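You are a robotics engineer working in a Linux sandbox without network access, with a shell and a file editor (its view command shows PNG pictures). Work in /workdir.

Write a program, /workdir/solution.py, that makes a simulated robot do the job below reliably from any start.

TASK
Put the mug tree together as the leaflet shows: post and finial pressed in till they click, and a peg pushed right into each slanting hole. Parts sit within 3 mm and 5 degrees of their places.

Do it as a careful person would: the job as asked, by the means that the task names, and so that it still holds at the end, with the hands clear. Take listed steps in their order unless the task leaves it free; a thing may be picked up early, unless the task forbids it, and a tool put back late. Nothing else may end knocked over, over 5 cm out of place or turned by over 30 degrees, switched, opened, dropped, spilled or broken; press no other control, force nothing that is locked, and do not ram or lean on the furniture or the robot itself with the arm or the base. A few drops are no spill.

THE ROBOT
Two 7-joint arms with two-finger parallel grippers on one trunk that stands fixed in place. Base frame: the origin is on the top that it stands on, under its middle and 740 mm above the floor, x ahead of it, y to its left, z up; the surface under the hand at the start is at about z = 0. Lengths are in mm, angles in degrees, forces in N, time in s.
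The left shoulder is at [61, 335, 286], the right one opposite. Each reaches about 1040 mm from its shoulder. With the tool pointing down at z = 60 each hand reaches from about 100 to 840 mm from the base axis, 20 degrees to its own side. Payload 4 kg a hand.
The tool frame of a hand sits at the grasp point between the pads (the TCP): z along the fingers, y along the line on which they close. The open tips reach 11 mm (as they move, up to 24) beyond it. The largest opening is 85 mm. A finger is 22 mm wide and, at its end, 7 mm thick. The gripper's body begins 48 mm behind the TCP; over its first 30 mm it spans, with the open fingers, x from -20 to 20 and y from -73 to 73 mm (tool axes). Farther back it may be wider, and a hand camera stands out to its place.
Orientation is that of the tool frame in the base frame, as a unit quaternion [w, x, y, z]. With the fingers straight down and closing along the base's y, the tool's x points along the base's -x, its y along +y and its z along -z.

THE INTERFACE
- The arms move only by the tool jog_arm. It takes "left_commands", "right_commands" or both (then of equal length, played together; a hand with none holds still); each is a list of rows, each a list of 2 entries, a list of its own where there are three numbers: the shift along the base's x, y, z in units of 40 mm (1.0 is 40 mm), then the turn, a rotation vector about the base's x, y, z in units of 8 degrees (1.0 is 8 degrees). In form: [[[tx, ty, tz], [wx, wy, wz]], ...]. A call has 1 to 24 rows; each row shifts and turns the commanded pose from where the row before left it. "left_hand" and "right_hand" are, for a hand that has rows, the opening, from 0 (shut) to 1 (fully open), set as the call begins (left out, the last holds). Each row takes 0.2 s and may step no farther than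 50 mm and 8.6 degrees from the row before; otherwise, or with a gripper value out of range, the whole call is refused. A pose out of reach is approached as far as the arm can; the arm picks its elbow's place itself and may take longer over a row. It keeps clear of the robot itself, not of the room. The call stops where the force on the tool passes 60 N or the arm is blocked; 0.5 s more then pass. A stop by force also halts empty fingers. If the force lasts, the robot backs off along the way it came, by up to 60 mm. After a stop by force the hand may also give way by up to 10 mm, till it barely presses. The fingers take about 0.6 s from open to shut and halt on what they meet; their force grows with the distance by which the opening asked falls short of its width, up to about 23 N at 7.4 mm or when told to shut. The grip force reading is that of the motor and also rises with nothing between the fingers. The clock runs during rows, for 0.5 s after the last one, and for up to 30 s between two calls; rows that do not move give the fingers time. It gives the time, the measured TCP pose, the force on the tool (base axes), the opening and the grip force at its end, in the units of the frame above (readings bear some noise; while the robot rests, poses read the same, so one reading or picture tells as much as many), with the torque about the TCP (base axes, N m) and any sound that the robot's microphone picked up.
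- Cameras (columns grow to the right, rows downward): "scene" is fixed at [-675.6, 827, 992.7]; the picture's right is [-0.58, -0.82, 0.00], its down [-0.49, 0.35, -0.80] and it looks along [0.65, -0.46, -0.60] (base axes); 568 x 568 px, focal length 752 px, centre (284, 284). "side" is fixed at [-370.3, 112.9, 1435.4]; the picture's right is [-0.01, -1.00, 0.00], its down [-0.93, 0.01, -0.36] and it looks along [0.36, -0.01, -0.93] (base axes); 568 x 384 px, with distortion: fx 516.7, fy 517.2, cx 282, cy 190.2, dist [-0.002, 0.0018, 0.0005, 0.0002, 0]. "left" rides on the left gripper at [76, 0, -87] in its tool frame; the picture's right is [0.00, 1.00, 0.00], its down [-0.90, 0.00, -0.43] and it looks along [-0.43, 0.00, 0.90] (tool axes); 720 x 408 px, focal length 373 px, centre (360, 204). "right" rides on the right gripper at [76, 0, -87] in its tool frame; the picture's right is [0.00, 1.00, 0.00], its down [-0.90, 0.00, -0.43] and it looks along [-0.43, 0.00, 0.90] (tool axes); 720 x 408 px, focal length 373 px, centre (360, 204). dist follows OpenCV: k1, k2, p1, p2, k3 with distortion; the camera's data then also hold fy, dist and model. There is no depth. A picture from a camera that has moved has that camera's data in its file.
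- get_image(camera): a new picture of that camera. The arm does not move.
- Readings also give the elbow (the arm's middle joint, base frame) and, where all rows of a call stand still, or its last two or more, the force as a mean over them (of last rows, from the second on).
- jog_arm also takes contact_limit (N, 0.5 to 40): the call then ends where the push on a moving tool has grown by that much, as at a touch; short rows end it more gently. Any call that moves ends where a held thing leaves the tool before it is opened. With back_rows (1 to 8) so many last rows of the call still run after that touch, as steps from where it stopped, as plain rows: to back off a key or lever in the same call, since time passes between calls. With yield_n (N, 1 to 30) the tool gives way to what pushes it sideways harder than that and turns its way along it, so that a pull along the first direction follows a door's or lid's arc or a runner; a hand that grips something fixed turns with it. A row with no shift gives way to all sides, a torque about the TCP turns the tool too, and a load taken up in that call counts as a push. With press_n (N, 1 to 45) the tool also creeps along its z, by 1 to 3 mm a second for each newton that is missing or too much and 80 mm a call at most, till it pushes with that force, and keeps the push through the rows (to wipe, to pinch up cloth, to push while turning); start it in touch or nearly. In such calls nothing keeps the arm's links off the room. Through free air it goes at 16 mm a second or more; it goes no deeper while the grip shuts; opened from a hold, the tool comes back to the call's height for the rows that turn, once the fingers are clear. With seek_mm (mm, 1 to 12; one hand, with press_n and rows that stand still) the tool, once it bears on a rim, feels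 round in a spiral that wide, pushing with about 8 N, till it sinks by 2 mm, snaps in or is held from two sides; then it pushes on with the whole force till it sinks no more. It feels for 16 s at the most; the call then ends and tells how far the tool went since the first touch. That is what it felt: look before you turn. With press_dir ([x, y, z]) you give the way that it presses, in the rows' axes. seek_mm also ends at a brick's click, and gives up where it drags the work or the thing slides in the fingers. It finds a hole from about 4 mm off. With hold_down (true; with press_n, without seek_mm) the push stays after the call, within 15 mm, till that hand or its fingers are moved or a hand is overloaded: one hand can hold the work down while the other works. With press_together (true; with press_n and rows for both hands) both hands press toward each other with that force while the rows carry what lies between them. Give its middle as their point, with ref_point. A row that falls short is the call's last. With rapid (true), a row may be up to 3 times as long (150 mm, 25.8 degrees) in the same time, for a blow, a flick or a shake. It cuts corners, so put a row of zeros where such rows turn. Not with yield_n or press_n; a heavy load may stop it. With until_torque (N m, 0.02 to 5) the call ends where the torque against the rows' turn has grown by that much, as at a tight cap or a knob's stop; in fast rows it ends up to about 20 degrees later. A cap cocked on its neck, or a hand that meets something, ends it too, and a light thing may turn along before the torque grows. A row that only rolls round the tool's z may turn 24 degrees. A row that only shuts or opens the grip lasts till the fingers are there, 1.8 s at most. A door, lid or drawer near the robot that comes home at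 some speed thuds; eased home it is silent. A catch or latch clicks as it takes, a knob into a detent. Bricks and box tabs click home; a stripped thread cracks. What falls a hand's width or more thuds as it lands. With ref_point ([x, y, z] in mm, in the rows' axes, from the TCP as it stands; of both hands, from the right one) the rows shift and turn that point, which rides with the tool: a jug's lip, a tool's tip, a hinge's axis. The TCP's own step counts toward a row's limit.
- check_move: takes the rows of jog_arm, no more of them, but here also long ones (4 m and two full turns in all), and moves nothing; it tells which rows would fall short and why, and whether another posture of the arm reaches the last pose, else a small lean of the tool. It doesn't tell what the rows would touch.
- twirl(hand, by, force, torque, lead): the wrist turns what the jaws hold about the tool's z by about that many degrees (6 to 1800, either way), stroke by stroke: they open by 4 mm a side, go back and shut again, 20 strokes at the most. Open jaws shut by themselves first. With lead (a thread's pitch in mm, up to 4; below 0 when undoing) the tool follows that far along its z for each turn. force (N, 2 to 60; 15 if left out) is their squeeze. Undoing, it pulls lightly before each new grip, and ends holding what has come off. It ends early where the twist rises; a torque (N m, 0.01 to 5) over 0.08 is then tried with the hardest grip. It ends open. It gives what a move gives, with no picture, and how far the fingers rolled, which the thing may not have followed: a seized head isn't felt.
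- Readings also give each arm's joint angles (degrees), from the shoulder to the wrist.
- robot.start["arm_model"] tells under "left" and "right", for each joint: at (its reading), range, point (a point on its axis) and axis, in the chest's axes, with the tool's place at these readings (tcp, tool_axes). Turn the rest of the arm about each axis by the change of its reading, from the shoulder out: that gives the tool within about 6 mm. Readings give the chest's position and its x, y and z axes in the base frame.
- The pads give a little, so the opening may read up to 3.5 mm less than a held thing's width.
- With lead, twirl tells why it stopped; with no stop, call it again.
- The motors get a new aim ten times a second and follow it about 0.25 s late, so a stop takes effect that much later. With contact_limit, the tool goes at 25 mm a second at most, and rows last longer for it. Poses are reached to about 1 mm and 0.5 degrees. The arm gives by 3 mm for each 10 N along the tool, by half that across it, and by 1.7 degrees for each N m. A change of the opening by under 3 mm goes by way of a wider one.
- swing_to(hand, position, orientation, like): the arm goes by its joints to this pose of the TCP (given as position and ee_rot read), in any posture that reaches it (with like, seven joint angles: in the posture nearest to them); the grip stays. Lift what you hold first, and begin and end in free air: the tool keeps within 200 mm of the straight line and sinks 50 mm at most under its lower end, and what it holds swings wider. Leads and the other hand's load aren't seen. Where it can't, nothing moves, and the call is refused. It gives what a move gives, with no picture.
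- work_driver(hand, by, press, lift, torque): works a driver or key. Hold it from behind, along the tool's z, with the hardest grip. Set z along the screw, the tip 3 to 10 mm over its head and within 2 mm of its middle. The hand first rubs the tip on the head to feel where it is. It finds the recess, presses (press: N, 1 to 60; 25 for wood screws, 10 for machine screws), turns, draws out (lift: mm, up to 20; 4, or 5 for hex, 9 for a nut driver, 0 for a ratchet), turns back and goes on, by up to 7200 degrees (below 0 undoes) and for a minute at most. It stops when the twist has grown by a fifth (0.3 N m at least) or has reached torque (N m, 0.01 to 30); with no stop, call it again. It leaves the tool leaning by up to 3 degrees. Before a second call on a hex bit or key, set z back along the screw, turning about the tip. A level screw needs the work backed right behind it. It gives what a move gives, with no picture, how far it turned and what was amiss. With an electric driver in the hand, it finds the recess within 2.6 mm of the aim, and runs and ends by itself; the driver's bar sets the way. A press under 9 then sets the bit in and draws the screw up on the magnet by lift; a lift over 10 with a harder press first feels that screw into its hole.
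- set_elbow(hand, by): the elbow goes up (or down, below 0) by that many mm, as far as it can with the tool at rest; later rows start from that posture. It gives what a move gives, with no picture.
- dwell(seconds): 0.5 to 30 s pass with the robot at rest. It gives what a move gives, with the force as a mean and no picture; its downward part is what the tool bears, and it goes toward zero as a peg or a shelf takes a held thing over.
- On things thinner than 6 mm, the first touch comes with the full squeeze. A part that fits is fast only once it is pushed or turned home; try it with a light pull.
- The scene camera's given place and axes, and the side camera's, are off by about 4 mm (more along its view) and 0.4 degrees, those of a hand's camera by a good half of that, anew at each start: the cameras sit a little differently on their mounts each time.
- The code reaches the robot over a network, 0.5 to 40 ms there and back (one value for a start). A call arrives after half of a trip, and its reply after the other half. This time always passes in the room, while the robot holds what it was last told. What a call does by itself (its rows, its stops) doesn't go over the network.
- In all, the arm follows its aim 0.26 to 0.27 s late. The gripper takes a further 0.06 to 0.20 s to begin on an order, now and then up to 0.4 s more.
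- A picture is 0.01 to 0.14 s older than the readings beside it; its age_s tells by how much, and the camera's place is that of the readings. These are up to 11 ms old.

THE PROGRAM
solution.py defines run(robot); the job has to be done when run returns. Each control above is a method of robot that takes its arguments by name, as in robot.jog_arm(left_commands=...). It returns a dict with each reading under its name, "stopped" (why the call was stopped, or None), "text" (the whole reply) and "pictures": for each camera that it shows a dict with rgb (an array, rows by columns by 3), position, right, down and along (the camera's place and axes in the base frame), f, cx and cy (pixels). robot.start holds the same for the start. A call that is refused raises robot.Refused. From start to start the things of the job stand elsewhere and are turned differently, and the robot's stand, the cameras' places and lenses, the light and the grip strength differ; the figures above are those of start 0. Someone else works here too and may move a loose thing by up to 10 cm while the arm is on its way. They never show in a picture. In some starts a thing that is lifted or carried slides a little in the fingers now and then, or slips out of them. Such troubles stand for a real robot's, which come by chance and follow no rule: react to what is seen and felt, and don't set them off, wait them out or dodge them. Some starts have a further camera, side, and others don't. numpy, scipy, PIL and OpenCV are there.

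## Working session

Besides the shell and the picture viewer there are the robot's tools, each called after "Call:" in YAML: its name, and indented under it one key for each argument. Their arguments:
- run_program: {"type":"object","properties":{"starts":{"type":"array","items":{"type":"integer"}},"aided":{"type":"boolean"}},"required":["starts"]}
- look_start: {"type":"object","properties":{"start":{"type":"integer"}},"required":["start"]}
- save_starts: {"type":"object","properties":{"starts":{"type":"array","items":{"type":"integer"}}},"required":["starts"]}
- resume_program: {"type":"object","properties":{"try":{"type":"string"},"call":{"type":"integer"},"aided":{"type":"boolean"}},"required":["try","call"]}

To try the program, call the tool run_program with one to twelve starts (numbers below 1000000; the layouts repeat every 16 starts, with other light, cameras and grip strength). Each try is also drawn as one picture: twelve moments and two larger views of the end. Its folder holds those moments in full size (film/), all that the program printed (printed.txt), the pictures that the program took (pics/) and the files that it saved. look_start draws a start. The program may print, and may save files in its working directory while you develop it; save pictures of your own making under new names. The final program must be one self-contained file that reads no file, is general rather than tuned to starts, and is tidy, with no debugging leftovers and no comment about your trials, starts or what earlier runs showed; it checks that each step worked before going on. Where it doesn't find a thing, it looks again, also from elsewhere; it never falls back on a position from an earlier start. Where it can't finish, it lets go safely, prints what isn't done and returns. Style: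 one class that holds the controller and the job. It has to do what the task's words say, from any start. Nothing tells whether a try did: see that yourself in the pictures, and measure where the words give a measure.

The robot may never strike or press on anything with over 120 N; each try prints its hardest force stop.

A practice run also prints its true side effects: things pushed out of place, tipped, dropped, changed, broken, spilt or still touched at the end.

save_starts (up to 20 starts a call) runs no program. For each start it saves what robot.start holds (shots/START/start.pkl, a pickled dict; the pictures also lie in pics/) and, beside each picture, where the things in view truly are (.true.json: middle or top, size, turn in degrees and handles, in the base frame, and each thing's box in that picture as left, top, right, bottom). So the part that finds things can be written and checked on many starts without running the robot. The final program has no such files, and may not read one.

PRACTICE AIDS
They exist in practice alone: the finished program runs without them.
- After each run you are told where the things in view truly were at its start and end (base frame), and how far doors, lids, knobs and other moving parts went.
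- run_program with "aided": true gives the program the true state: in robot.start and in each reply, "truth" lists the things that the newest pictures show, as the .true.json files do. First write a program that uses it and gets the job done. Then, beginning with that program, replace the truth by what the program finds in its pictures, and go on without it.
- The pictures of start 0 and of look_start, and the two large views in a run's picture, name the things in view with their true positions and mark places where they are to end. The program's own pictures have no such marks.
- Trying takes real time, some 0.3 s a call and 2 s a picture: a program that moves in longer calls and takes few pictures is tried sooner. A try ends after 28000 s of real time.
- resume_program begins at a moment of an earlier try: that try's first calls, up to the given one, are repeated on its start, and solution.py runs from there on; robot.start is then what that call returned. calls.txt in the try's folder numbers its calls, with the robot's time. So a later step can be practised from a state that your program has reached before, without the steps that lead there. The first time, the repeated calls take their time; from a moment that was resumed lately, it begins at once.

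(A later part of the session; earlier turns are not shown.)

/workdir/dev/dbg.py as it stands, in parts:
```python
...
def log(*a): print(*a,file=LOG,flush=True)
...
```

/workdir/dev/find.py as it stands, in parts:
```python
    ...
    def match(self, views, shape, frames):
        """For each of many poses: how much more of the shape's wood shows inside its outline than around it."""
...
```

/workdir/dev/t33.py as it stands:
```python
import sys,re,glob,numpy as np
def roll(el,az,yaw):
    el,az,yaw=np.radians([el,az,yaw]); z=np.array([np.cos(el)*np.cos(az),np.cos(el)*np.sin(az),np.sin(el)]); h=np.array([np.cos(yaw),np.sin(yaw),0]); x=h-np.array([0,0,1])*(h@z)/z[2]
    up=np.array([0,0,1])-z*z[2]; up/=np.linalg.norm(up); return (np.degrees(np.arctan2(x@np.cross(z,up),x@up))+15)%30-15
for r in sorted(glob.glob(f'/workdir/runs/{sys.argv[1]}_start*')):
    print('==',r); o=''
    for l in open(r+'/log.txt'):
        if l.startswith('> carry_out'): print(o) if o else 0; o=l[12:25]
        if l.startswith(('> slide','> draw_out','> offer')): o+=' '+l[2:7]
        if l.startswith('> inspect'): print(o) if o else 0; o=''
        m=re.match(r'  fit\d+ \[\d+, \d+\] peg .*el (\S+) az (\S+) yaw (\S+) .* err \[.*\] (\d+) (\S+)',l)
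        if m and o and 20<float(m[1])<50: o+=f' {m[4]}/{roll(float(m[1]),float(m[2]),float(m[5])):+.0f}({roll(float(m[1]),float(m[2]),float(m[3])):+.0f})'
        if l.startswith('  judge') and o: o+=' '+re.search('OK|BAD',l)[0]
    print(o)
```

```bash
cd /workdir && grep -n -B14 -A3 'FAILED' runs/033_start6/log.txt | cut -c1-200; python3 dev/t33.py 033
```

```text
131-    81 swing l t=172.5 [384.5, 260.7, 358.7] F [-0.2, 0.9, -0.4] o 36.6 q [0, 2, -12, 96, 0, 81, -2] dq [-8.97  0.31 -9.45 -0.17  0.31 -0.15 -0.19] 
132-    82 swing l t=175.1 [281.0, 173.1, 123.1] F [-0.6, -0.1, -0.3] o 36.6 q [44, 32, -1, 110, 9, 67, 10]  
133-  fit29 [84] peg [267. 198.   0.] el 89.6 az -70.4 yaw -60.2 share 0.78/120 d [-0.51  0.44 -0.23  0.12  0.12  0.  ] err [-0.9 -0.2 -0.5] 0 -90.0
134-    85 jog_a l left_hand=0.42 t=177.1 [281.2, 173.2, 123.4] F [0.6, 0.9, -0.6] o 36.6 q [44, 33, -1, 110, 9, 67, 10]  
135-    86 jog_a l contact_limit=8.00 t=179.8 [268.6, 198.2, 75.2] F [0.5, 0.3, -0.7] o 36.6 q [43, 37, 0, 117, 11, 56, 9]  
136-    87 jog_a l left_hand=0.00 t=181.0 [268.6, 198.1, 75.3] F [-1.3, -0.4, -0.4] o 14.9 q [43, 37, 0, 117, 11, 56, 9]  
137-    88 jog_a l t=182.5 [268.0, 197.5, 101.0] F [-0.3, 0.3, 0.0] o 14.9 q [42, 33, -1, 116, 10, 61, 9]  
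138-    89 jog_a l t=183.8 [266.8, 197.4, 145.5] F [0.0, -0.2, -0.3] o 14.9 q [42, 28, -1, 114, 10, 68, 10]  
139-  fit30 [91] peg [264.8 196.1  70.2] el 88.1 az 96.2 yaw -60.9 share 0.80/121 d [-3.01 -1.1  -0.17 -1.22  0.13  0.76] err [-1.3  0.6  0.7] 1 -90.0
140-> offer left lower peg 1 call 91 t=184.9
141-  best left put in the lower peg 1 [1.28 1.33 1.84] 3 12
142-    92 swing l t=190.5 [394.4, -68.3, 290.8] F [0.3, -0.4, 0.3] o 14.9 q [37, 30, -22, 72, 11, 77, -58]  
143-    93 swing l t=195.3 [175.1, -57.5, 159.2] F [-1.7, 0.0, 0.7] o 14.3 q [67, 43, 1, 79, -9, 88, -139]  
144-  best right watch from the side [3.31 4.01 4.1 ] 7 280
145:FAILED offer the right arm finds no way to watch from the side
146-> draw_out left lower peg 1 call 95 t=196.3
147-    96 jog_a l t=227.0 [175.2, -57.5, 159.3] F [1.1, 0.5, -0.1] o 14.3 q [67, 43, 1, 79, -9, 88, -139]  
148-< carry_out cpu 62.3
--
205-    140 swing r t=329.2 [263.6, -161.0, 345.6] F [0.6, 0.3, 1.2] o 45.0 q [60, -9, -5, 111, 22, 79, 35]  
206-    141 swing r t=332.7 [77.6, -40.0, 293.9] F [-0.2, -0.8, -0.8] o 45.0 q [124, -10, -4, 132, 45, 61, 74]  
207-  best right stand aside [1.   1.03 1.06] 48 96
208-    144 swing r t=337.5 [265.7, -159.7, 346.0] F [-0.4, 0.2, -0.8] o 45.0 q [63, -8, -2, 111, 23, 79, 80]  
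209-    145 swing r t=340.8 [319.6, -314.4, 430.4] F [0.1, 0.5, 1.0] o 45.0 q [5, -7, 2, 91, 0, 96, 86]  
210-  fit36 [138, 143] tree [163.1  44.7   0.1] el 90.0 az 175.2 yaw -97.4 share 0.90/392 d [ 0.52  0.15  0.08  0.02  0.   -0.  ] err [ 0.  -0.3  0.1] 0 -97.0
211-  fit37 [138, 143] tree [163.4  44.8  -0. ] el 90.0 az 92.6 yaw -97.1 share 0.84/466 d [-0.13  0.32 -0.04  0.01 -0.04  0.3 ] err [ 0.4 -0.1 -0. ] 0 -97.0
212-  fit38 [138, 143] peg [162.1  36.7  90.2] el 36.9 az -103.0 yaw 82.5 share 0.04/132 d [ 0.09 -0.01  1.84 -0.85  0.89  0.  ] err [  -3.9 -195.9   71.9] 0 -90.0
213-> offer left lower peg 1 call 145 t=340.8
214-  best left put in the lower peg 1 [1.16 1.57 1.8 ] 4 12
215-    146 swing l t=346.5 [426.8, 183.7, 375.6] F [0.0, 1.4, 0.6] o 14.3 q [40, 13, 14, 81, 7, 90, -131]  
216-    147 swing l t=349.7 [280.3, -124.1, 318.4] F [0.0, 0.1, 0.1] o 14.3 q [96, 31, 28, 72, 14, 82, -142]  
217-    148 swing l t=351.7 [150.3, -57.5, 159.1] F [-0.4, -0.3, -0.1] o 14.3 q [73, 43, 1, 79, -5, 88, -132]  
218-  best right watch from the side [2.91 3.4  3.45] 9 288
219:FAILED offer the right arm finds no way to watch from the side
220-> draw_out left lower peg 1 call 150 t=352.7
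221-    151 jog_a l t=383.4 [150.1, -58.7, 159.3] F [-0.2, 0.3, 0.2] o 14.3 q [74, 43, 1, 79, -5, 88, -133]  
222-< carry_out cpu 45.8
== /workdir/runs/033_start10
post call 41  offer
lower peg 1 c offer 55/+1(+0) 55/+0(-0) slide 55/+0(-0) 58/+0(+0) OK
lower peg 2 c offer 55/-1(-0) 55/-0(-1) slide 54/+1(+0) 59/+8(+0) BAD
lower peg 2 c 59/+8(+0) slide 58/-1(-0) OK
middle peg 1  offer 54/+0(-0) 55/-0(-0) slide 55/+0(-0) 58/-1(-0) OK
middle peg 2  offer 55/-0(+0) 55/-0(-0) slide 54/-0(-0) 58/+0(+0) OK
upper peg 1 c offer 56/-1(-0) 55/-0(-0) slide 55/+1(+1) 58/-0(-0) OK
upper peg 2 c offer 55/+0(+1) 55/+0(-1) slide 55/+0(+1) 59/+1(+0) OK
finial call 3 offer

== /workdir/runs/033_start11
post call 39  offer
lower peg 1 c
 offer 54/-1(-0) 55/-1(+0) slide 54/-2(-1) 58/+0(-0) OK
lower peg 2 c offer 55/-1(-1) 55/-1(-1) slide 55/-0(-1) 58/-1(-0) OK
== /workdir/runs/033_start14
post call 39  offer
lower peg 1 c
 offer 53/-0(-1) 55/+0(-0) slide 54/+1(+0) 58/-1(-1) OK
lower peg 2 c offer 51/-12(+1) 55/-13(+0) slide 55/-14(+0) 60/-15(-0) BAD
lower peg 2 c 60/-14(-0) slide 58/+3(+1) OK
middle peg 1  offer 53/-7(+0) 54/-8(+0) slide 54/-7(+1) 60/+15(-1) BAD
middle peg 1  60/-15(-0) slide 58/+1(-0) OK
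middle peg 2  offer 55/-7(+0) 55/-8(-0) slide 54/-9(-0) 60/-14(-0) BAD
middle peg 2  60/-14(-0) slide 59/+5(+0) OK
upper peg 1 c offer 55/+1(-0) 55/+1(+1) slide 54/+1(-0) 58/-4(-0) OK
upper peg 2 c offer 55/+2(+0) 55/+1(+0) slide 55/+1(-1) 58/+2(-0) OK
lower peg 2 c 59/+12(+1) slide 58/+2(+1) OK
middle peg 2  60/+14(+1) slide 59/+5(+0) OK
finial call 4 offer
upper peg 1 c 59/-10(-1) slide 59/+5(+0) BAD
upper peg 1 c 59/+5(+0) slide 59/-7(+0) BAD
upper peg 1 c 59/-7(-0) slide 60/+14(-2) BAD
upper peg 1 c 60/+13(-2) slide 59/-5(-0) OK
middle peg 2  60/-15(+1) slide 58/+3(-0) OK

== /workdir/runs/033_start15
post call 64  offer
lower peg 1 c
 offer 54/+0(+0) 55/+0(-1) slide 55/+1(+0) 58/+0(-0) OK
lower peg 2 c offer 55/+0(+1) 55/-0(-1) slide 55/-0(+0) 58/-0(-0) OK
middle peg 1  offer 54/+1(+1) 55/+0(+0) slide 55/+0(-0) 58/-1(+0) OK
middle peg 2  offer 54/+0(+0) 55/+0(+0) slide 55/-0(+0) 58/+1(+0) OK
upper peg 1 c offer 56/+2(+2) 55/+1(+0) slide 55/+0(-1) 58/-0(-0) OK
upper peg 2 c offer 54/+1(+1) 54/-0(-0) slide 54/-1(-0) 59/+8(+2) BAD
upper peg 2 c 59/+5(-1) slide 59/-6(+1) OK
finial call 4 offer

== /workdir/runs/033_start4
post call 40  offer
lower peg 1 c
 offer 53/-0(+0) 55/-1(+0) slide 55/-1(+0) 58/+1(-0) OK
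lower peg 2 c offer 54/+0(-0) 55/-1(-0) slide 55/-0(+0) 58/-0(-0) OK
middle peg 1  offer 53/+1(-0) 53/-0(-0) slide 54/+1(-0) 58/+0(-0) OK
middle peg 2  offer 55/+1(+0) 55/+1(-0) slide 55/+1(+0) 58/-1(-0) OK
upper peg 1 c offer 54/+0(+0) 55/-0(-0) slide 55/-0(+0) 58/+2(+1) OK
upper peg 2 c offer 54/-2(-1) 55/+0(+1) slide 55/-2(-0) 58/-0(+0) OK
finial call 3 offer

== /workdir/runs/033_start6
post call 40  offer
lower peg 1 c offer draw_
lower peg 1 c
 offer draw_
lower peg 1 c offer 52/+10(-3) 55/+13(+0) slide 55/+12(-0) 60/-14(+1) BAD
lower peg 1 c 60/-15(+1) slide 58/+0(+0) OK
lower peg 2 c offer 55/-7(+1) 55/-8(-0) slide 54/-9(-1) 59/-10(-0) BAD
lower peg 2 c 59/-10(-0) slide 59/+9(-0) OK
middle peg 1  offer 54/-0(+0) 54/+0(-0) slide 55/-0(+0) 58/-0(-0) OK
middle peg 2  offer 56/+1(+1) 55/+1(-1) slide 55/+0(-0) 58/-0(-0) OK
upper peg 1 c offer 53/-7(-0) 55/-7(+1) slide 54/-7(+1) 60/-14(+0) BAD
upper peg 1 c 60/-14(+0) slide 58/+2(-0) OK
upper peg 2 c offer 57/+1(-0) 55/+1(+0) slide 54/+0(-0) 58/+1(+0) OK
lower peg 2 c 60/-14(+1) slide 59/-2(-0) OK
finial call 5 offer

== /workdir/runs/033_start7
post call 41  offer
lower peg 1 c offer 55/+0(+1) 55/-1(-1) slide 55/+1(+1) 58/-1(-0) OK
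lower peg 2 c offer 50/-2(-2) 55/+2(+0) slide 54/+1(+1) 58/+1(-0) OK
middle peg 1  offer 55/-1(-0) 54/-1(+0) slide 55/-1(+1) 58/-1(+0) OK
middle peg 2  offer 54/+0(-0) 54/-0(-0) slide 54/+1(+1) 58/-1(+1) OK
upper peg 1 c offer 57/+1(+0) 55/-1(-0) slide 55/-1(+1) 58/-0(+0) OK
upper peg 2 c offer 54/-0(-0) 54/+1(+1) slide 54/-0(+0) 58/+1(+0) OK
finial call 3 offer

== /workdir/runs/033_start8
post call 40  offer
lower peg 1 c offer 54/+0(+0) 55/-0(-1) 55/-1(-2) 55/-0(+0) 55/-0(+0) 55/-0(+0) 55/-2(-1) 55/-0(+8) 55/+1(+1) 53/+0(+1) 53/-0(-1) 53/+0(+2) 53/-1(+2) 53/-1(+2) 53/+0(+2) 53/+5(+8) 53/+5(+3) 55/+0(+0) 55/-1(+3) 55/-0(+1) 55/+0(-0) 55/+0(+5) 55/-1(-0) 55/+5(+11) 55/+14(+7) slide 54/-1(-2) 59/-7(+0) OK
lower peg 2 c offer 53/-2(-2) 55/-1(-0) slide 55/-1(-0) 58/-1(-0) OK
middle peg 1  offer 56/-14(+1) 55/-14(+0) 55/-14(+2) 55/-15(-1) 55/-13(+1) 55/+15(-1) slide 54/+12(-1) 60/-14(+1) BAD
middle peg 1  60/-15(+0) slide 58/+3(+0) OK
middle peg 2  offer 53/+10(-2) 54/+12(-3) 55/+13(-0) slide 55/+12(-2) 60/-14(+0) BAD
middle peg 2  60/-15(+0) slide 59/+6(+1) OK
upper peg 1 c offer 53/+12(+0) 55/+12(-0) slide 54/+13(+0) 60/-15(+0) BAD
upper peg 1 c 60/-15(-0) slide 58/-1(-1) OK
upper peg 2 c offer 53/-14(-3) 55/-12(+0) slide 55/-12(+0) 60/-15(-0) BAD
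upper peg 2 c 60/-15(-0) slide 58/+1(+1) OK
lower peg 1 c 60/+15(-0) slide 58/+0(-0) OK
middle peg 2  60/-14(+2) slide 58/-1(-1) OK
finial call 4 offer
```

```bash
cd /workdir && cat > dev/t36.py <<'EOF'
import sys,re,glob,numpy as np
def roll(el,az,yaw):
    el,az,yaw=np.radians([el,az,yaw]); z=np.array([np.cos(el)*np.cos(az),np.cos(el)*np.sin(az),np.sin(el)]); h=np.array([np.cos(yaw),np.sin(yaw),0]); x=h-np.array([0,0,1])*(h@z)/z[2]
    up=np.array([0,0,1])-z*z[2]; up/=np.linalg.norm(up); return (np.degrees(np.arctan2(x@np.cross(z,up),x@up))+15)%30-15
for r in sorted(sum([glob.glob(f'/workdir/runs/{a}_start*') for a in sys.argv[1:]],[])):
    print('==',r); o=''; st=0; ops=[]
    for l in open(r+'/log.txt'):
        if l.startswith('> fetch') and 'peg' in l: o=l[8:21]; st=1; ops=[]
        m=re.match(r'  fit\d+ \[\d+\] peg .*el (\S+) az (\S+) yaw (\S+) .* err \[(.*)\] (\d+) (\S+)',l)
        if m and st in(1,2): o+=f' | yaw est {float(m[3])%30:4.1f} true {float(m[6])%30:4.1f} err {m[4]:16s}'; st+=1
        m=re.match(r' +\d+ (jog_a|swing) (\w) .* o (\S+)',l)
        if m and st>1 and 11<float(m[3])<17: ops.append(float(m[3]))
        m=re.match(r'  fit\d+ \[\d+, \d+\] peg .*el (\S+) az (\S+) yaw (\S+) .* err \[.*\] (\d+) (\S+)',l)
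        if m and st==3: print(o,'open',ops,f'roll {roll(float(m[1]),float(m[2]),float(m[5]))-roll(float(m[1]),float(m[2]),float(m[3])):+.0f}'); st=0
EOF
python3 dev/t36.py 033
```

```text
== /workdir/runs/033_start10
lower peg 1 c | yaw est  1.8 true  2.0 err -0.1  1.1 -0.4   | yaw est  2.6 true  2.0 err -1.8  0.6 -1.8   open [14.7, 14.7, 14.7, 14.7, 14.7] roll +0
lower peg 2 c | yaw est  1.8 true  2.0 err -0.   0.9 -0.1   | yaw est  3.1 true  2.0 err -1.1  0.3 -0.8   open [14.7, 14.7, 14.7, 14.7, 14.7, 14.7, 14.7] roll -1
middle peg 1  | yaw est  1.8 true  2.0 err  1.3  0.3 -0.    | yaw est  1.8 true  2.0 err -0.6  1.3 -0.5   open [14.9, 14.9, 14.9, 14.9, 14.9] roll +0
middle peg 2  | yaw est  1.8 true  2.0 err  0.3  0.5 -0.3   | yaw est  1.5 true  2.0 err -0.5  1.   0.    open [14.7, 14.7, 14.7, 14.7, 14.7, 14.7] roll -0
upper peg 1 c | yaw est  1.8 true  2.0 err -2.4  0.7 -0.4   | yaw est  1.7 true  2.0 err -2.3  0.5 -2.1   open [14.6, 14.6, 14.6, 14.6, 14.6, 14.6] roll -0
upper peg 2 c | yaw est  1.8 true  2.0 err -0.5  1.  -0.4   | yaw est  2.6 true  2.0 err -1.9  0.7 -1.7   open [14.7, 14.7, 14.7, 14.7, 14.7, 14.7] roll -1
== /workdir/runs/033_start11
lower peg 1 c | yaw est  7.1 true  7.0 err -0.2  1.3 -0.7   | yaw est  7.5 true  7.0 err -0.1  0.1 -0.5   open [15.0, 15.0, 15.0, 15.0, 15.0] roll -1
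lower peg 2 c | yaw est  7.1 true  7.0 err -0.2  0.7 -0.2   | yaw est  7.4 true  7.0 err -0.3  0.9  0.3   open [15.0, 15.0, 15.0, 15.0, 15.0] roll -0
== /workdir/runs/033_start14
lower peg 1 c | yaw est 25.4 true 26.0 err  1.4  1.8 -0.4   | yaw est 25.0 true 25.0 err  0.1  2.4 -0.3   open [14.8, 14.8, 14.8, 14.8, 14.8] roll +0
lower peg 2 c | yaw est 25.4 true 26.0 err  1.2  0.7 -0.6   | yaw est 26.5 true 26.0 err 2.2 0.6 0.2      open [14.7, 14.7, 14.7, 14.7, 14.7, 14.3] roll -13
middle peg 1  | yaw est 25.4 true 26.0 err  0.8  0.2 -0.4   | yaw est 26.3 true 26.0 err -0.   0.6  0.2   open [15.0, 15.0, 15.0, 15.0, 15.0, 15.0] roll -7
middle peg 2  | yaw est 25.4 true 26.0 err  0.2  2.2 -0.2   | yaw est 25.6 true 26.0 err -1.4  1.8 -2.5   open [15.2, 15.2, 15.2, 14.6, 14.6, 14.6] roll -8
upper peg 1 c | yaw est 25.4 true 26.0 err 1.6 0.6 0.       | yaw est 25.0 true 26.0 err  0.6 -0.5  0.2   open [14.8, 14.8, 14.8, 14.8] roll +1
upper peg 2 c | yaw est 25.4 true 26.0 err  0.2  1.  -0.2   | yaw est 25.5 true 27.0 err -1.6  2.4 -2.3   open [14.8, 14.8, 14.8, 14.8, 14.8] roll +2
== /workdir/runs/033_start15
lower peg 1 c | yaw est 11.9 true 12.0 err -1.5 -0.9 -0.2   | yaw est 12.2 true 12.0 err -1.5 -1.9  0.2   open [14.9, 14.9, 14.9, 14.9, 14.9] roll +0
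lower peg 2 c | yaw est 11.9 true 12.0 err -1.5  0.5 -0.5   | yaw est 12.7 true 12.0 err -1.1 -0.2  0.2   open [14.8, 14.8, 14.8, 14.8, 14.8] roll -0
middle peg 1  | yaw est 11.9 true 12.0 err -2.  -1.2 -0.3   | yaw est 11.2 true 12.0 err -2.2 -1.4  0.5   open [15.0, 15.0, 15.0, 15.0, 15.0] roll +0
middle peg 2  | yaw est 11.9 true 12.0 err -1.   0.4 -0.3   | yaw est 11.3 true 12.0 err -1.8  0.1  0.1   open [14.8, 14.8, 14.8, 14.8, 14.8, 14.8] roll +0
upper peg 1 c | yaw est 11.9 true 12.0 err -1.1 -0.  -0.1   | yaw est 11.5 true 12.0 err -3.  -0.3 -3.3   open [14.4, 14.4, 14.4, 14.4, 14.4, 14.4] roll +0
upper peg 2 c | yaw est 11.9 true 12.0 err -1.7 -0.1 -0.6   | yaw est 12.1 true 12.0 err -1.3  1.   0.3   open [14.9, 14.9, 14.9, 14.9, 14.9] roll -0
== /workdir/runs/033_start4
lower peg 1 c | yaw est 18.7 true 19.0 err -1.2  1.  -1.1   | yaw est 17.9 true 19.0 err  0.1  1.  -0.2   open [14.9, 14.9, 14.9, 14.9, 14.9, 14.9] roll -1
lower peg 2 c | yaw est 18.7 true 19.0 err -1.5  1.8 -1.2   | yaw est 18.5 true 19.0 err -0.4  1.  -0.3   open [14.7, 14.7, 14.7, 14.7, 14.7] roll +1
middle peg 1  | yaw est 18.7 true 18.0 err -1.   0.9 -1.2   | yaw est 18.8 true 18.0 err -0.6  1.5 -1.2   open [14.7, 14.7, 14.7, 14.7, 14.7] roll +1
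middle peg 2  | yaw est 18.7 true 19.0 err -2.1  2.8 -1.    | yaw est 18.7 true 19.0 err -2.5  3.3 -2.7   open [14.7, 14.7, 14.7, 14.7, 14.7] roll +1
upper peg 1 c | yaw est 18.7 true 19.0 err -0.7  0.8 -0.7   | yaw est 18.9 true 19.0 err 0.5 0.1 0.3      open [14.9, 14.9, 14.9, 14.9] roll -0
upper peg 2 c | yaw est 18.7 true 18.0 err -0.5  1.4 -0.6   | yaw est 18.8 true 18.0 err -0.   1.1 -0.2   open [15.0, 15.0, 15.0, 15.0, 15.0] roll -0
== /workdir/runs/033_start6
lower peg 1 c | yaw est 29.8 true  0.0 err -0.9 -0.2 -0.5   | yaw est 29.1 true  0.0 err -1.3  0.6  0.7   open [14.9, 14.9, 14.9, 14.9, 14.3, 14.3, 14.3, 14.3] roll -4
lower peg 2 c | yaw est 29.6 true  0.0 err -0.9 -0.7 -1.1   | yaw est  0.5 true  0.0 err -2.   2.1 -3.1   open [14.6, 14.6, 14.6, 14.6, 14.6] roll -8
middle peg 1  | yaw est 29.6 true  0.0 err  0.1  0.9 -1.1   | yaw est 29.7 true  0.0 err  0.2  0.6 -0.2   open [14.9, 14.9, 14.9, 14.9, 14.9] roll -0
middle peg 2  | yaw est 29.6 true  0.0 err -0.4  0.1 -0.1   | yaw est 29.8 true  0.0 err -1.5  2.9 -3.2   open [14.8, 14.8, 14.8, 14.8, 14.8] roll +0
upper peg 1 c | yaw est 29.6 true  0.0 err -0.8  0.2 -0.8   | yaw est 29.3 true  0.0 err -0.6  0.5 -0.3   open [14.8, 14.8, 14.8, 14.8, 14.8] roll -7
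upper peg 2 c | yaw est 29.6 true  0.0 err -0.5  0.3 -0.8   | yaw est 29.0 true  0.0 err -2.8 -0.4 -3.4   open [14.7, 14.7, 14.7, 14.7, 14.7] roll +1
== /workdir/runs/033_start7
lower peg 1 c | yaw est 13.4 true 13.0 err  0.  -1.4  0.5   | yaw est 14.2 true 13.0 err -0.4 -0.8 -0.    open [14.8, 14.8, 14.8, 14.8, 14.8] roll -1
lower peg 2 c | yaw est 13.4 true 13.0 err  0.9 -0.3  0.4   | yaw est 12.4 true 13.0 err 1.1 0.5 1.4      open [14.8, 14.8, 14.8, 14.8, 14.8, 14.8] roll -1
middle peg 1  | yaw est 13.4 true 14.0 err  0.1 -1.1  0.7   | yaw est 13.3 true 13.0 err  1.2  0.1 -0.    open [14.7, 14.7, 14.7, 14.7, 14.7, 14.7] roll -1
middle peg 2  | yaw est 13.4 true 13.0 err  1.2 -0.9  0.5   | yaw est 13.2 true 13.0 err  0.9 -0.1  1.    open [15.0, 15.0, 15.0, 15.0, 15.0] roll +1
upper peg 1 c | yaw est 13.4 true 14.0 err  0.3 -1.1  0.3   | yaw est 14.1 true 14.0 err -0.5 -1.2 -1.8   open [14.7, 14.7, 14.7, 14.7, 14.7, 14.7] roll +0
upper peg 2 c | yaw est 13.4 true 13.0 err  1.1 -1.3  0.6   | yaw est 13.6 true 13.0 err  1.6 -1.4  1.2   open [14.7, 14.7, 14.7, 14.7, 14.7] roll -0
== /workdir/runs/033_start8
lower peg 1 c | yaw est 10.9 true 11.0 err -0.3 -0.8 -0.5   | yaw est 11.5 true 11.0 err -0.9 -0.1 -0.9   open [14.9, 14.9, 14.9, 14.9, 14.9] roll -0
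lower peg 2 c | yaw est 10.9 true 11.0 err -0.9 -0.2 -0.4   | yaw est 11.2 true 11.0 err -0.1 -0.1  0.5   open [15.1, 15.0, 15.0, 15.0, 15.0, 15.0] roll -0
middle peg 1  | yaw est 10.9 true 11.0 err  0.6 -0.  -0.2   | yaw est 10.6 true 21.0 err -0.7  0.6 -1.7   open [14.8, 14.8, 14.8, 14.8, 14.8, 14.2, 14.2, 14.2, 14.2, 14.2] roll -15
middle peg 2  | yaw est 10.9 true 11.0 err  0.1  0.1 -0.2   | yaw est 11.3 true 11.0 err  0.5 -0.5  0.8   open [14.8, 14.8, 14.8, 14.8, 14.8, 14.8] roll +12
upper peg 1 c | yaw est 10.9 true 11.0 err -0.4 -0.7  0.2   | yaw est 12.1 true 11.0 err -1.2  0.2 -0.9   open [14.8, 14.8, 14.8, 14.8, 14.8] roll +12
upper peg 2 c | yaw est 10.9 true 11.0 err -1.  -1.2  0.1   | yaw est 11.6 true 12.0 err  1.3 -0.9 -1.3   open [15.0, 14.9, 14.9, 14.4, 14.4] roll -11
```

```bash
cd /workdir && wc -l dev/head.py dev/shapes.py dev/core.py dev/see.py dev/find.py dev/job.py dev/dbg.py dev/tail.py && cat mk.sh && cat dev/head.py dev/shapes.py
```

```text
  119 dev/head.py
   98 dev/shapes.py
  326 dev/core.py
  141 dev/see.py
  232 dev/find.py
  403 dev/job.py
  101 dev/dbg.py
    4 dev/tail.py
 1424 total
#!/bin/bash
cd /workdir
P="dev/head.py dev/shapes.py dev/core.py dev/see.py dev/find.py dev/job.py"
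if [ "$1" = final ]; then cat $P dev/tail.py | grep -v '# DEV' > solution.py; else cat $P dev/dbg.py $(for f in "$@"; do echo dev/$f.py; done) > solution.py; fi
python3 -m py_compile solution.py
import itertools
from collections import Counter
from functools import partial

import cv2
import numpy as np
from scipy import ndimage
from scipy.sparse.csgraph import shortest_path
from scipy.spatial.distance import cdist
from scipy.spatial.transform import Rotation

HANDS = ('left', 'right')
X, Y, Z = np.eye(3)
BACK, LIFT, FAR, NEAR, ENTRY = 55.0, 70.0, 30.0, 5.0, 9.0
CELL = 5.0
CELLS = np.stack(np.meshgrid(np.arange(-100, 750, CELL), np.arange(-1150, 1150, CELL), 0, indexing='ij'), 3)[:, :, 0]
CAMERA_AT = np.array([76.0, 0.0, -87.0])
CAMERA_AXES = Rotation.from_matrix([[0, -0.9028, -0.43], [1, 0, 0], [0, -0.43, 0.9028]]).as_matrix()


def unit(v):
    v = np.asarray(v, float)
    return v / np.maximum(np.linalg.norm(v, axis=-1, keepdims=True), 1e-12)


def turn(axis, degrees):
    return Rotation.from_rotvec(unit(axis) * np.radians(degrees)).as_matrix()


def bearing(azimuth, elevation=0.0):
    a, e = np.radians(azimuth), np.radians(elevation)
    return np.array([np.cos(a) * np.cos(e), np.sin(a) * np.cos(e), np.sin(e)])


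def pose(at, z=Z, x=None):
    """A 4 x 4 pose at a point, with its z as given and its x as near to x as can be."""
    z = unit(z)
    x = np.asarray(x if x is not None else X if abs(z[0]) < 0.9 else Y, float)
    x = unit(x - z * (x @ z))
    return rigid(np.column_stack([x, np.cross(z, x), z]), at)


def rigid(rotation=np.eye(3), at=(0, 0, 0)):
    out = np.eye(4)
    out[:3, :3], out[:3, 3] = rotation, at
    return out


def shifted(frame, by):
    return rigid(at=by) @ frame


def carry(frames, points):
    """Points (or balls: x, y, z, radius) of a frame, in the frame that it is given in."""
    points = np.asarray(points, float)
    moved = points[..., :3] @ np.swapaxes(frames[..., :3, :3], -1, -2)
    moved = moved + (frames[..., None, :3, 3] if frames.ndim > 2 else frames[:3, 3])
    if points.shape[-1] == 3:
        return moved
    return np.concatenate([moved, np.broadcast_to(points[..., 3:], moved.shape[:-1] + (1,))], -1)


def gap(a, b):
    """The shift (mm) and the rotation vector (degrees) that lead from pose a to pose b."""
    return b[:3, 3] - a[:3, 3], Rotation.from_matrix(b[:3, :3] @ a[:3, :3].T).as_rotvec(degrees=True)


def rod(a, b, radius):
    count = int(np.linalg.norm(np.subtract(b, a)) / (0.8 * radius)) + 2
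    return np.column_stack([np.linspace(a, b, count), np.full(count, radius)])


def block(frame, low, high):
    """A box as the planes (outward normal, offset) that bound it."""
    normals = np.vstack([frame[:3, :3].T, -frame[:3, :3].T])
    return np.column_stack([normals, normals @ frame[:3, 3] + np.concatenate([high, np.negative(low)])])


def tip_reach(opening):
    return 24.0 - 13.0 * (opening / 85.0) ** 2


def hand_balls(opening):
    """Balls that cover the gripper, its cameras and the wrist, in the tool's frame."""
    half, tip = opening / 2, tip_reach(opening)
    finger = [(x, half + y, tip - back, r) for x in (-7, 0, 7)
              for y, back, r in ((3.5, 4, 4), (3.8, 12, 4.5), (4.5, 21, 5), (6, 31, 6.5))]
    finger += [(0, half + 9, tip - 48, 16), (0, half / 2 + 31, tip / 2 - 56, 18),
               (0, 46 + half / 4, -80, 19), (0, 20, -70, 22), (-42, 10, -98, 25), (58, 22, -152, 27)]
    finger = np.array(finger, float)
    body = [(81, 0, -98, 24), (50, 0, -112, 14)] + [(0, 0, z, 43) for z in range(-120, -260, -33)]
    return np.vstack([finger, finger * (1, -1, 1, 1), body])


def nudge(by):
    """Small changes of pose, each a shift (mm) and a rotation vector (degrees)."""
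    out = np.tile(np.eye(4), by.shape[:-1] + (1, 1))
    out[..., :3, :3], out[..., :3, 3] = Rotation.from_rotvec(by[..., 3:], degrees=True).as_matrix(), by[..., :3]
    return out


def spun(frame, angles):
    """A pose turned about its own z by each of the angles."""
    return frame @ nudge(np.outer(angles, np.eye(6)[5]))


def backed(tools):
    return tools @ rigid(at=-BACK * Z)


def grasp(height, lean, back=0.0):
    """The tool's pose in the frame of a part, which it takes from above at a height, leaning toward the part's x."""
    return rigid(turn(X, 180) @ turn(Y, -lean), height * Z) @ rigid(at=-back * Z)


def viewpoint(eye, target, up):
    """The tool pose whose camera sees the target from the eye, in the upper middle of its picture."""
    camera = pose(eye, target - eye, np.cross(target - eye, up)) @ rigid(turn(X, -8))
    return camera @ np.linalg.inv(rigid(CAMERA_AXES, CAMERA_AT))


def ramp(value, zero, one):
    return np.clip((value - zero) / (one - zero), 0, 1)


def girth(shape, heights):
    return np.interp(heights, *shape['profile'], left=-1, right=-1)


def turned(name, wood, profile, grasps=()):
    """A part off the lathe, from the (height, radius) corners of its profile; its z runs up from its lower end.

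    Each of its grasps is a height, the width there and the angles by which the tool may lean from its axis."""
    corners = np.array([(profile[0][0], 0), *profile, (profile[-1][0], 0)], float)
    rings = np.vstack([np.column_stack([np.linspace(a, b, count), np.tile(unit(b - a), (count, 1))])
                       for a, b in zip(corners, corners[1:]) for count in [int(np.linalg.norm(b - a) / 1.5) + 2]])
    height, radius, rise, spread = rings.T[..., None, None]
    spokes = np.array([bearing(angle) for angle in range(0, 361, 6)])
    length = corners[-1, 0]
    shape = dict(name=name, wood=wood, profile=corners[1:-1].T, length=length, grasps=grasps, rims=np.zeros((0, 9)),
                 skin=np.concatenate([radius * spokes + height * Z, rise * spokes - spread * Z], 2))
    heights = np.arange(4, length - 3, max(6, length / 25))
    radii = np.minimum(girth(shape, heights), np.minimum(heights, length - heights) + 3).clip(0, 22)
    disc = [(*(ring * spoke + 11 * Z), 12) for ring in (35, 55) for spoke in spokes[1::2] if ring < corners[1, 1]]
    return dict(shape, balls=np.vstack([np.column_stack([heights[:, None] * Z, radii]), *disc]))


def drilled(shape, holes, radius):
    """The shape with the rims of holes (poses at their mouths): points, tangents and the surface's normals."""
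    rims = [shape['rims']]
    for hole in holes:
        points = carry(hole, [radius * bearing(angle) for angle in range(0, 360, 10)])
        normals = np.tile(Z, (len(points), 1))
        if hole[2, 2] < 0.99:
            for _ in range(4):
                points += hole[:3, 2] * (BARREL - np.hypot(*points[:, :2].T))[:, None]
            normals = unit(points * (1, 1, 0))
        rims.append(np.hstack([points, unit(np.roll(points, 1, 0) - np.roll(points, -1, 0)), normals]))
    return dict(shape, rims=np.vstack(rims))


def outline(shape, eye):
    """The points of a shape's outline as seen from the eye, the ways that lead off the wood, and which are rims."""
    skin = shape['skin']
    facing = (skin[..., 3:] * (eye - skin[..., :3])).sum(2)
    found = []
    for a, b in ((np.s_[1:], np.s_[:-1]), (np.s_[:, 1:], np.s_[:, :-1])):
        cut = facing[a] * facing[b] < 0
        share = facing[a][cut] / (facing[a][cut] - facing[b][cut])
        found.append(skin[a][cut] + share[:, None] * (skin[b][cut] - skin[a][cut]))
    edge, rims = np.vstack(found), shape['rims']
    rims = rims[(unit(eye - rims[:, :3]) * rims[:, 6:]).sum(1) > 0.3]
    rims = np.hstack([rims[:, :3], np.cross(rims[:, 3:6], unit(eye - rims[:, :3]))])
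    steps = np.geomspace(1.5, 260, 70)
    kept = []
    for points, ahead in ((edge, np.append(steps, -steps)), (rims, steps)):
        ray = points[:, None, :3] + unit(eye - points[:, None, :3]) * ahead[:, None]
        kept.append(points[~(np.hypot(ray[..., 0], ray[..., 1]) < girth(shape, ray[..., 2]) - 0.2).any(1)])
    return np.vstack(kept), np.repeat([False, True], [len(points) for points in kept])


def body(shape, frame, pivot, doubt):
    """A shape at a pose that may be off by a doubt: shifts (mm) along and turns (degrees) about the pivot's axes."""
    return dict(shape=shape, frame=frame, pivot=pivot, doubt=np.array(doubt, float))


def displaced(part, by):
    pivot = part['pivot'] @ nudge(by)
    return dict(part, pivot=pivot, frame=pivot @ np.linalg.inv(part['pivot']) @ part['frame'])


# The kit, as heights above the table in the finished tree or above a part's lower end.
LEAFLET_HEIGHT, LEAFLET_LEAN = 270.0, 27.0
BARREL, SLANT, TOP = 19.0, 35.0, 246.0
# A peg hangs loosely in its hole, by the least angle on an edge between two facets of its tenon and by the most on a
# facet. While the tree is touched, the pegs in it creep from edge to facet.
FACET, LEAST_SAG, MOST_SAG = 30.0, 3.2, 4.7
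FOOT_PROFILE = [(0, 62), (3, 66), (11.7, 66), (15.1, 63.5), (16.8, 59.5), (22, 22)]
STEM_PROFILE = [(22.01, 21), (27, 22), (33, 18), (44, 13.7), (56, 13.7), (71, 17), (75, 19), (109.5, 19), (116, 14.4),
                (120, 14.4), (126, 19), (163.5, 19), (170, 14.4), (174, 14.4), (181, 19), (217, 19), (223.6, 14.6),
                (TOP, 13.5)]
FOOT = turned('foot', 'cherry', FOOT_PROFILE)
TRUNK = turned('tree', 'cherry', FOOT_PROFILE + STEM_PROFILE)
POST = turned('post', 'cherry', [(0, 8.5), (1, 9.7), (16, 9.7)] + [(z - 6, radius) for z, radius in STEM_PROFILE],
              [(198, 38, (15, 0, 30, 45)), (138, 38, (60, 75, 90, -75, -90))])
PEG = turned('peg', 'maple', [(0, 3.8), (1, 4.75), (22, 4.75), (29, 6.5), (70, 6.5), (75, 5.5), (80, 8), (85, 8), (89, 3.5)],
             [(76, 16, (30, 45, 15)), (62, 13, (45, 60, 75))])
FINIAL = turned('finial', 'maple', [(0, 3.9), (1, 4.85), (10, 4.85), (10.01, 12.5), (13, 12.5), (17, 8.7), (24, 14),
                                    (36, 14), (47, 1.5)], [(44, 28, (30, 15, 45, 0)), (32, 28, (45, 60, 75))])

# The leaflet's steps in their order: the part, its hole's mouth in the tree, and the hole's depth and radius.
STEPS = {'post': dict(shape=POST, hole=rigid(at=22 * Z), depth=16.0, radius=10.0)}
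STEPS.update({f'{level} peg {1 + side}': dict(
    shape=PEG, hole=pose(BARREL * bearing(angle) + (97.4 + 54 * k) * Z, bearing(angle, SLANT), Z), depth=17.4, radius=4.9)
    for k, level in enumerate(('lower', 'middle', 'upper')) for side, angle in enumerate((60 * k, 60 * k + 180))})
STEPS['finial'] = dict(shape=FINIAL, hole=rigid(at=TOP * Z), depth=10.0, radius=4.9)
PEG_STEPS = [step for step in STEPS if STEPS[step]['shape'] is PEG]
```

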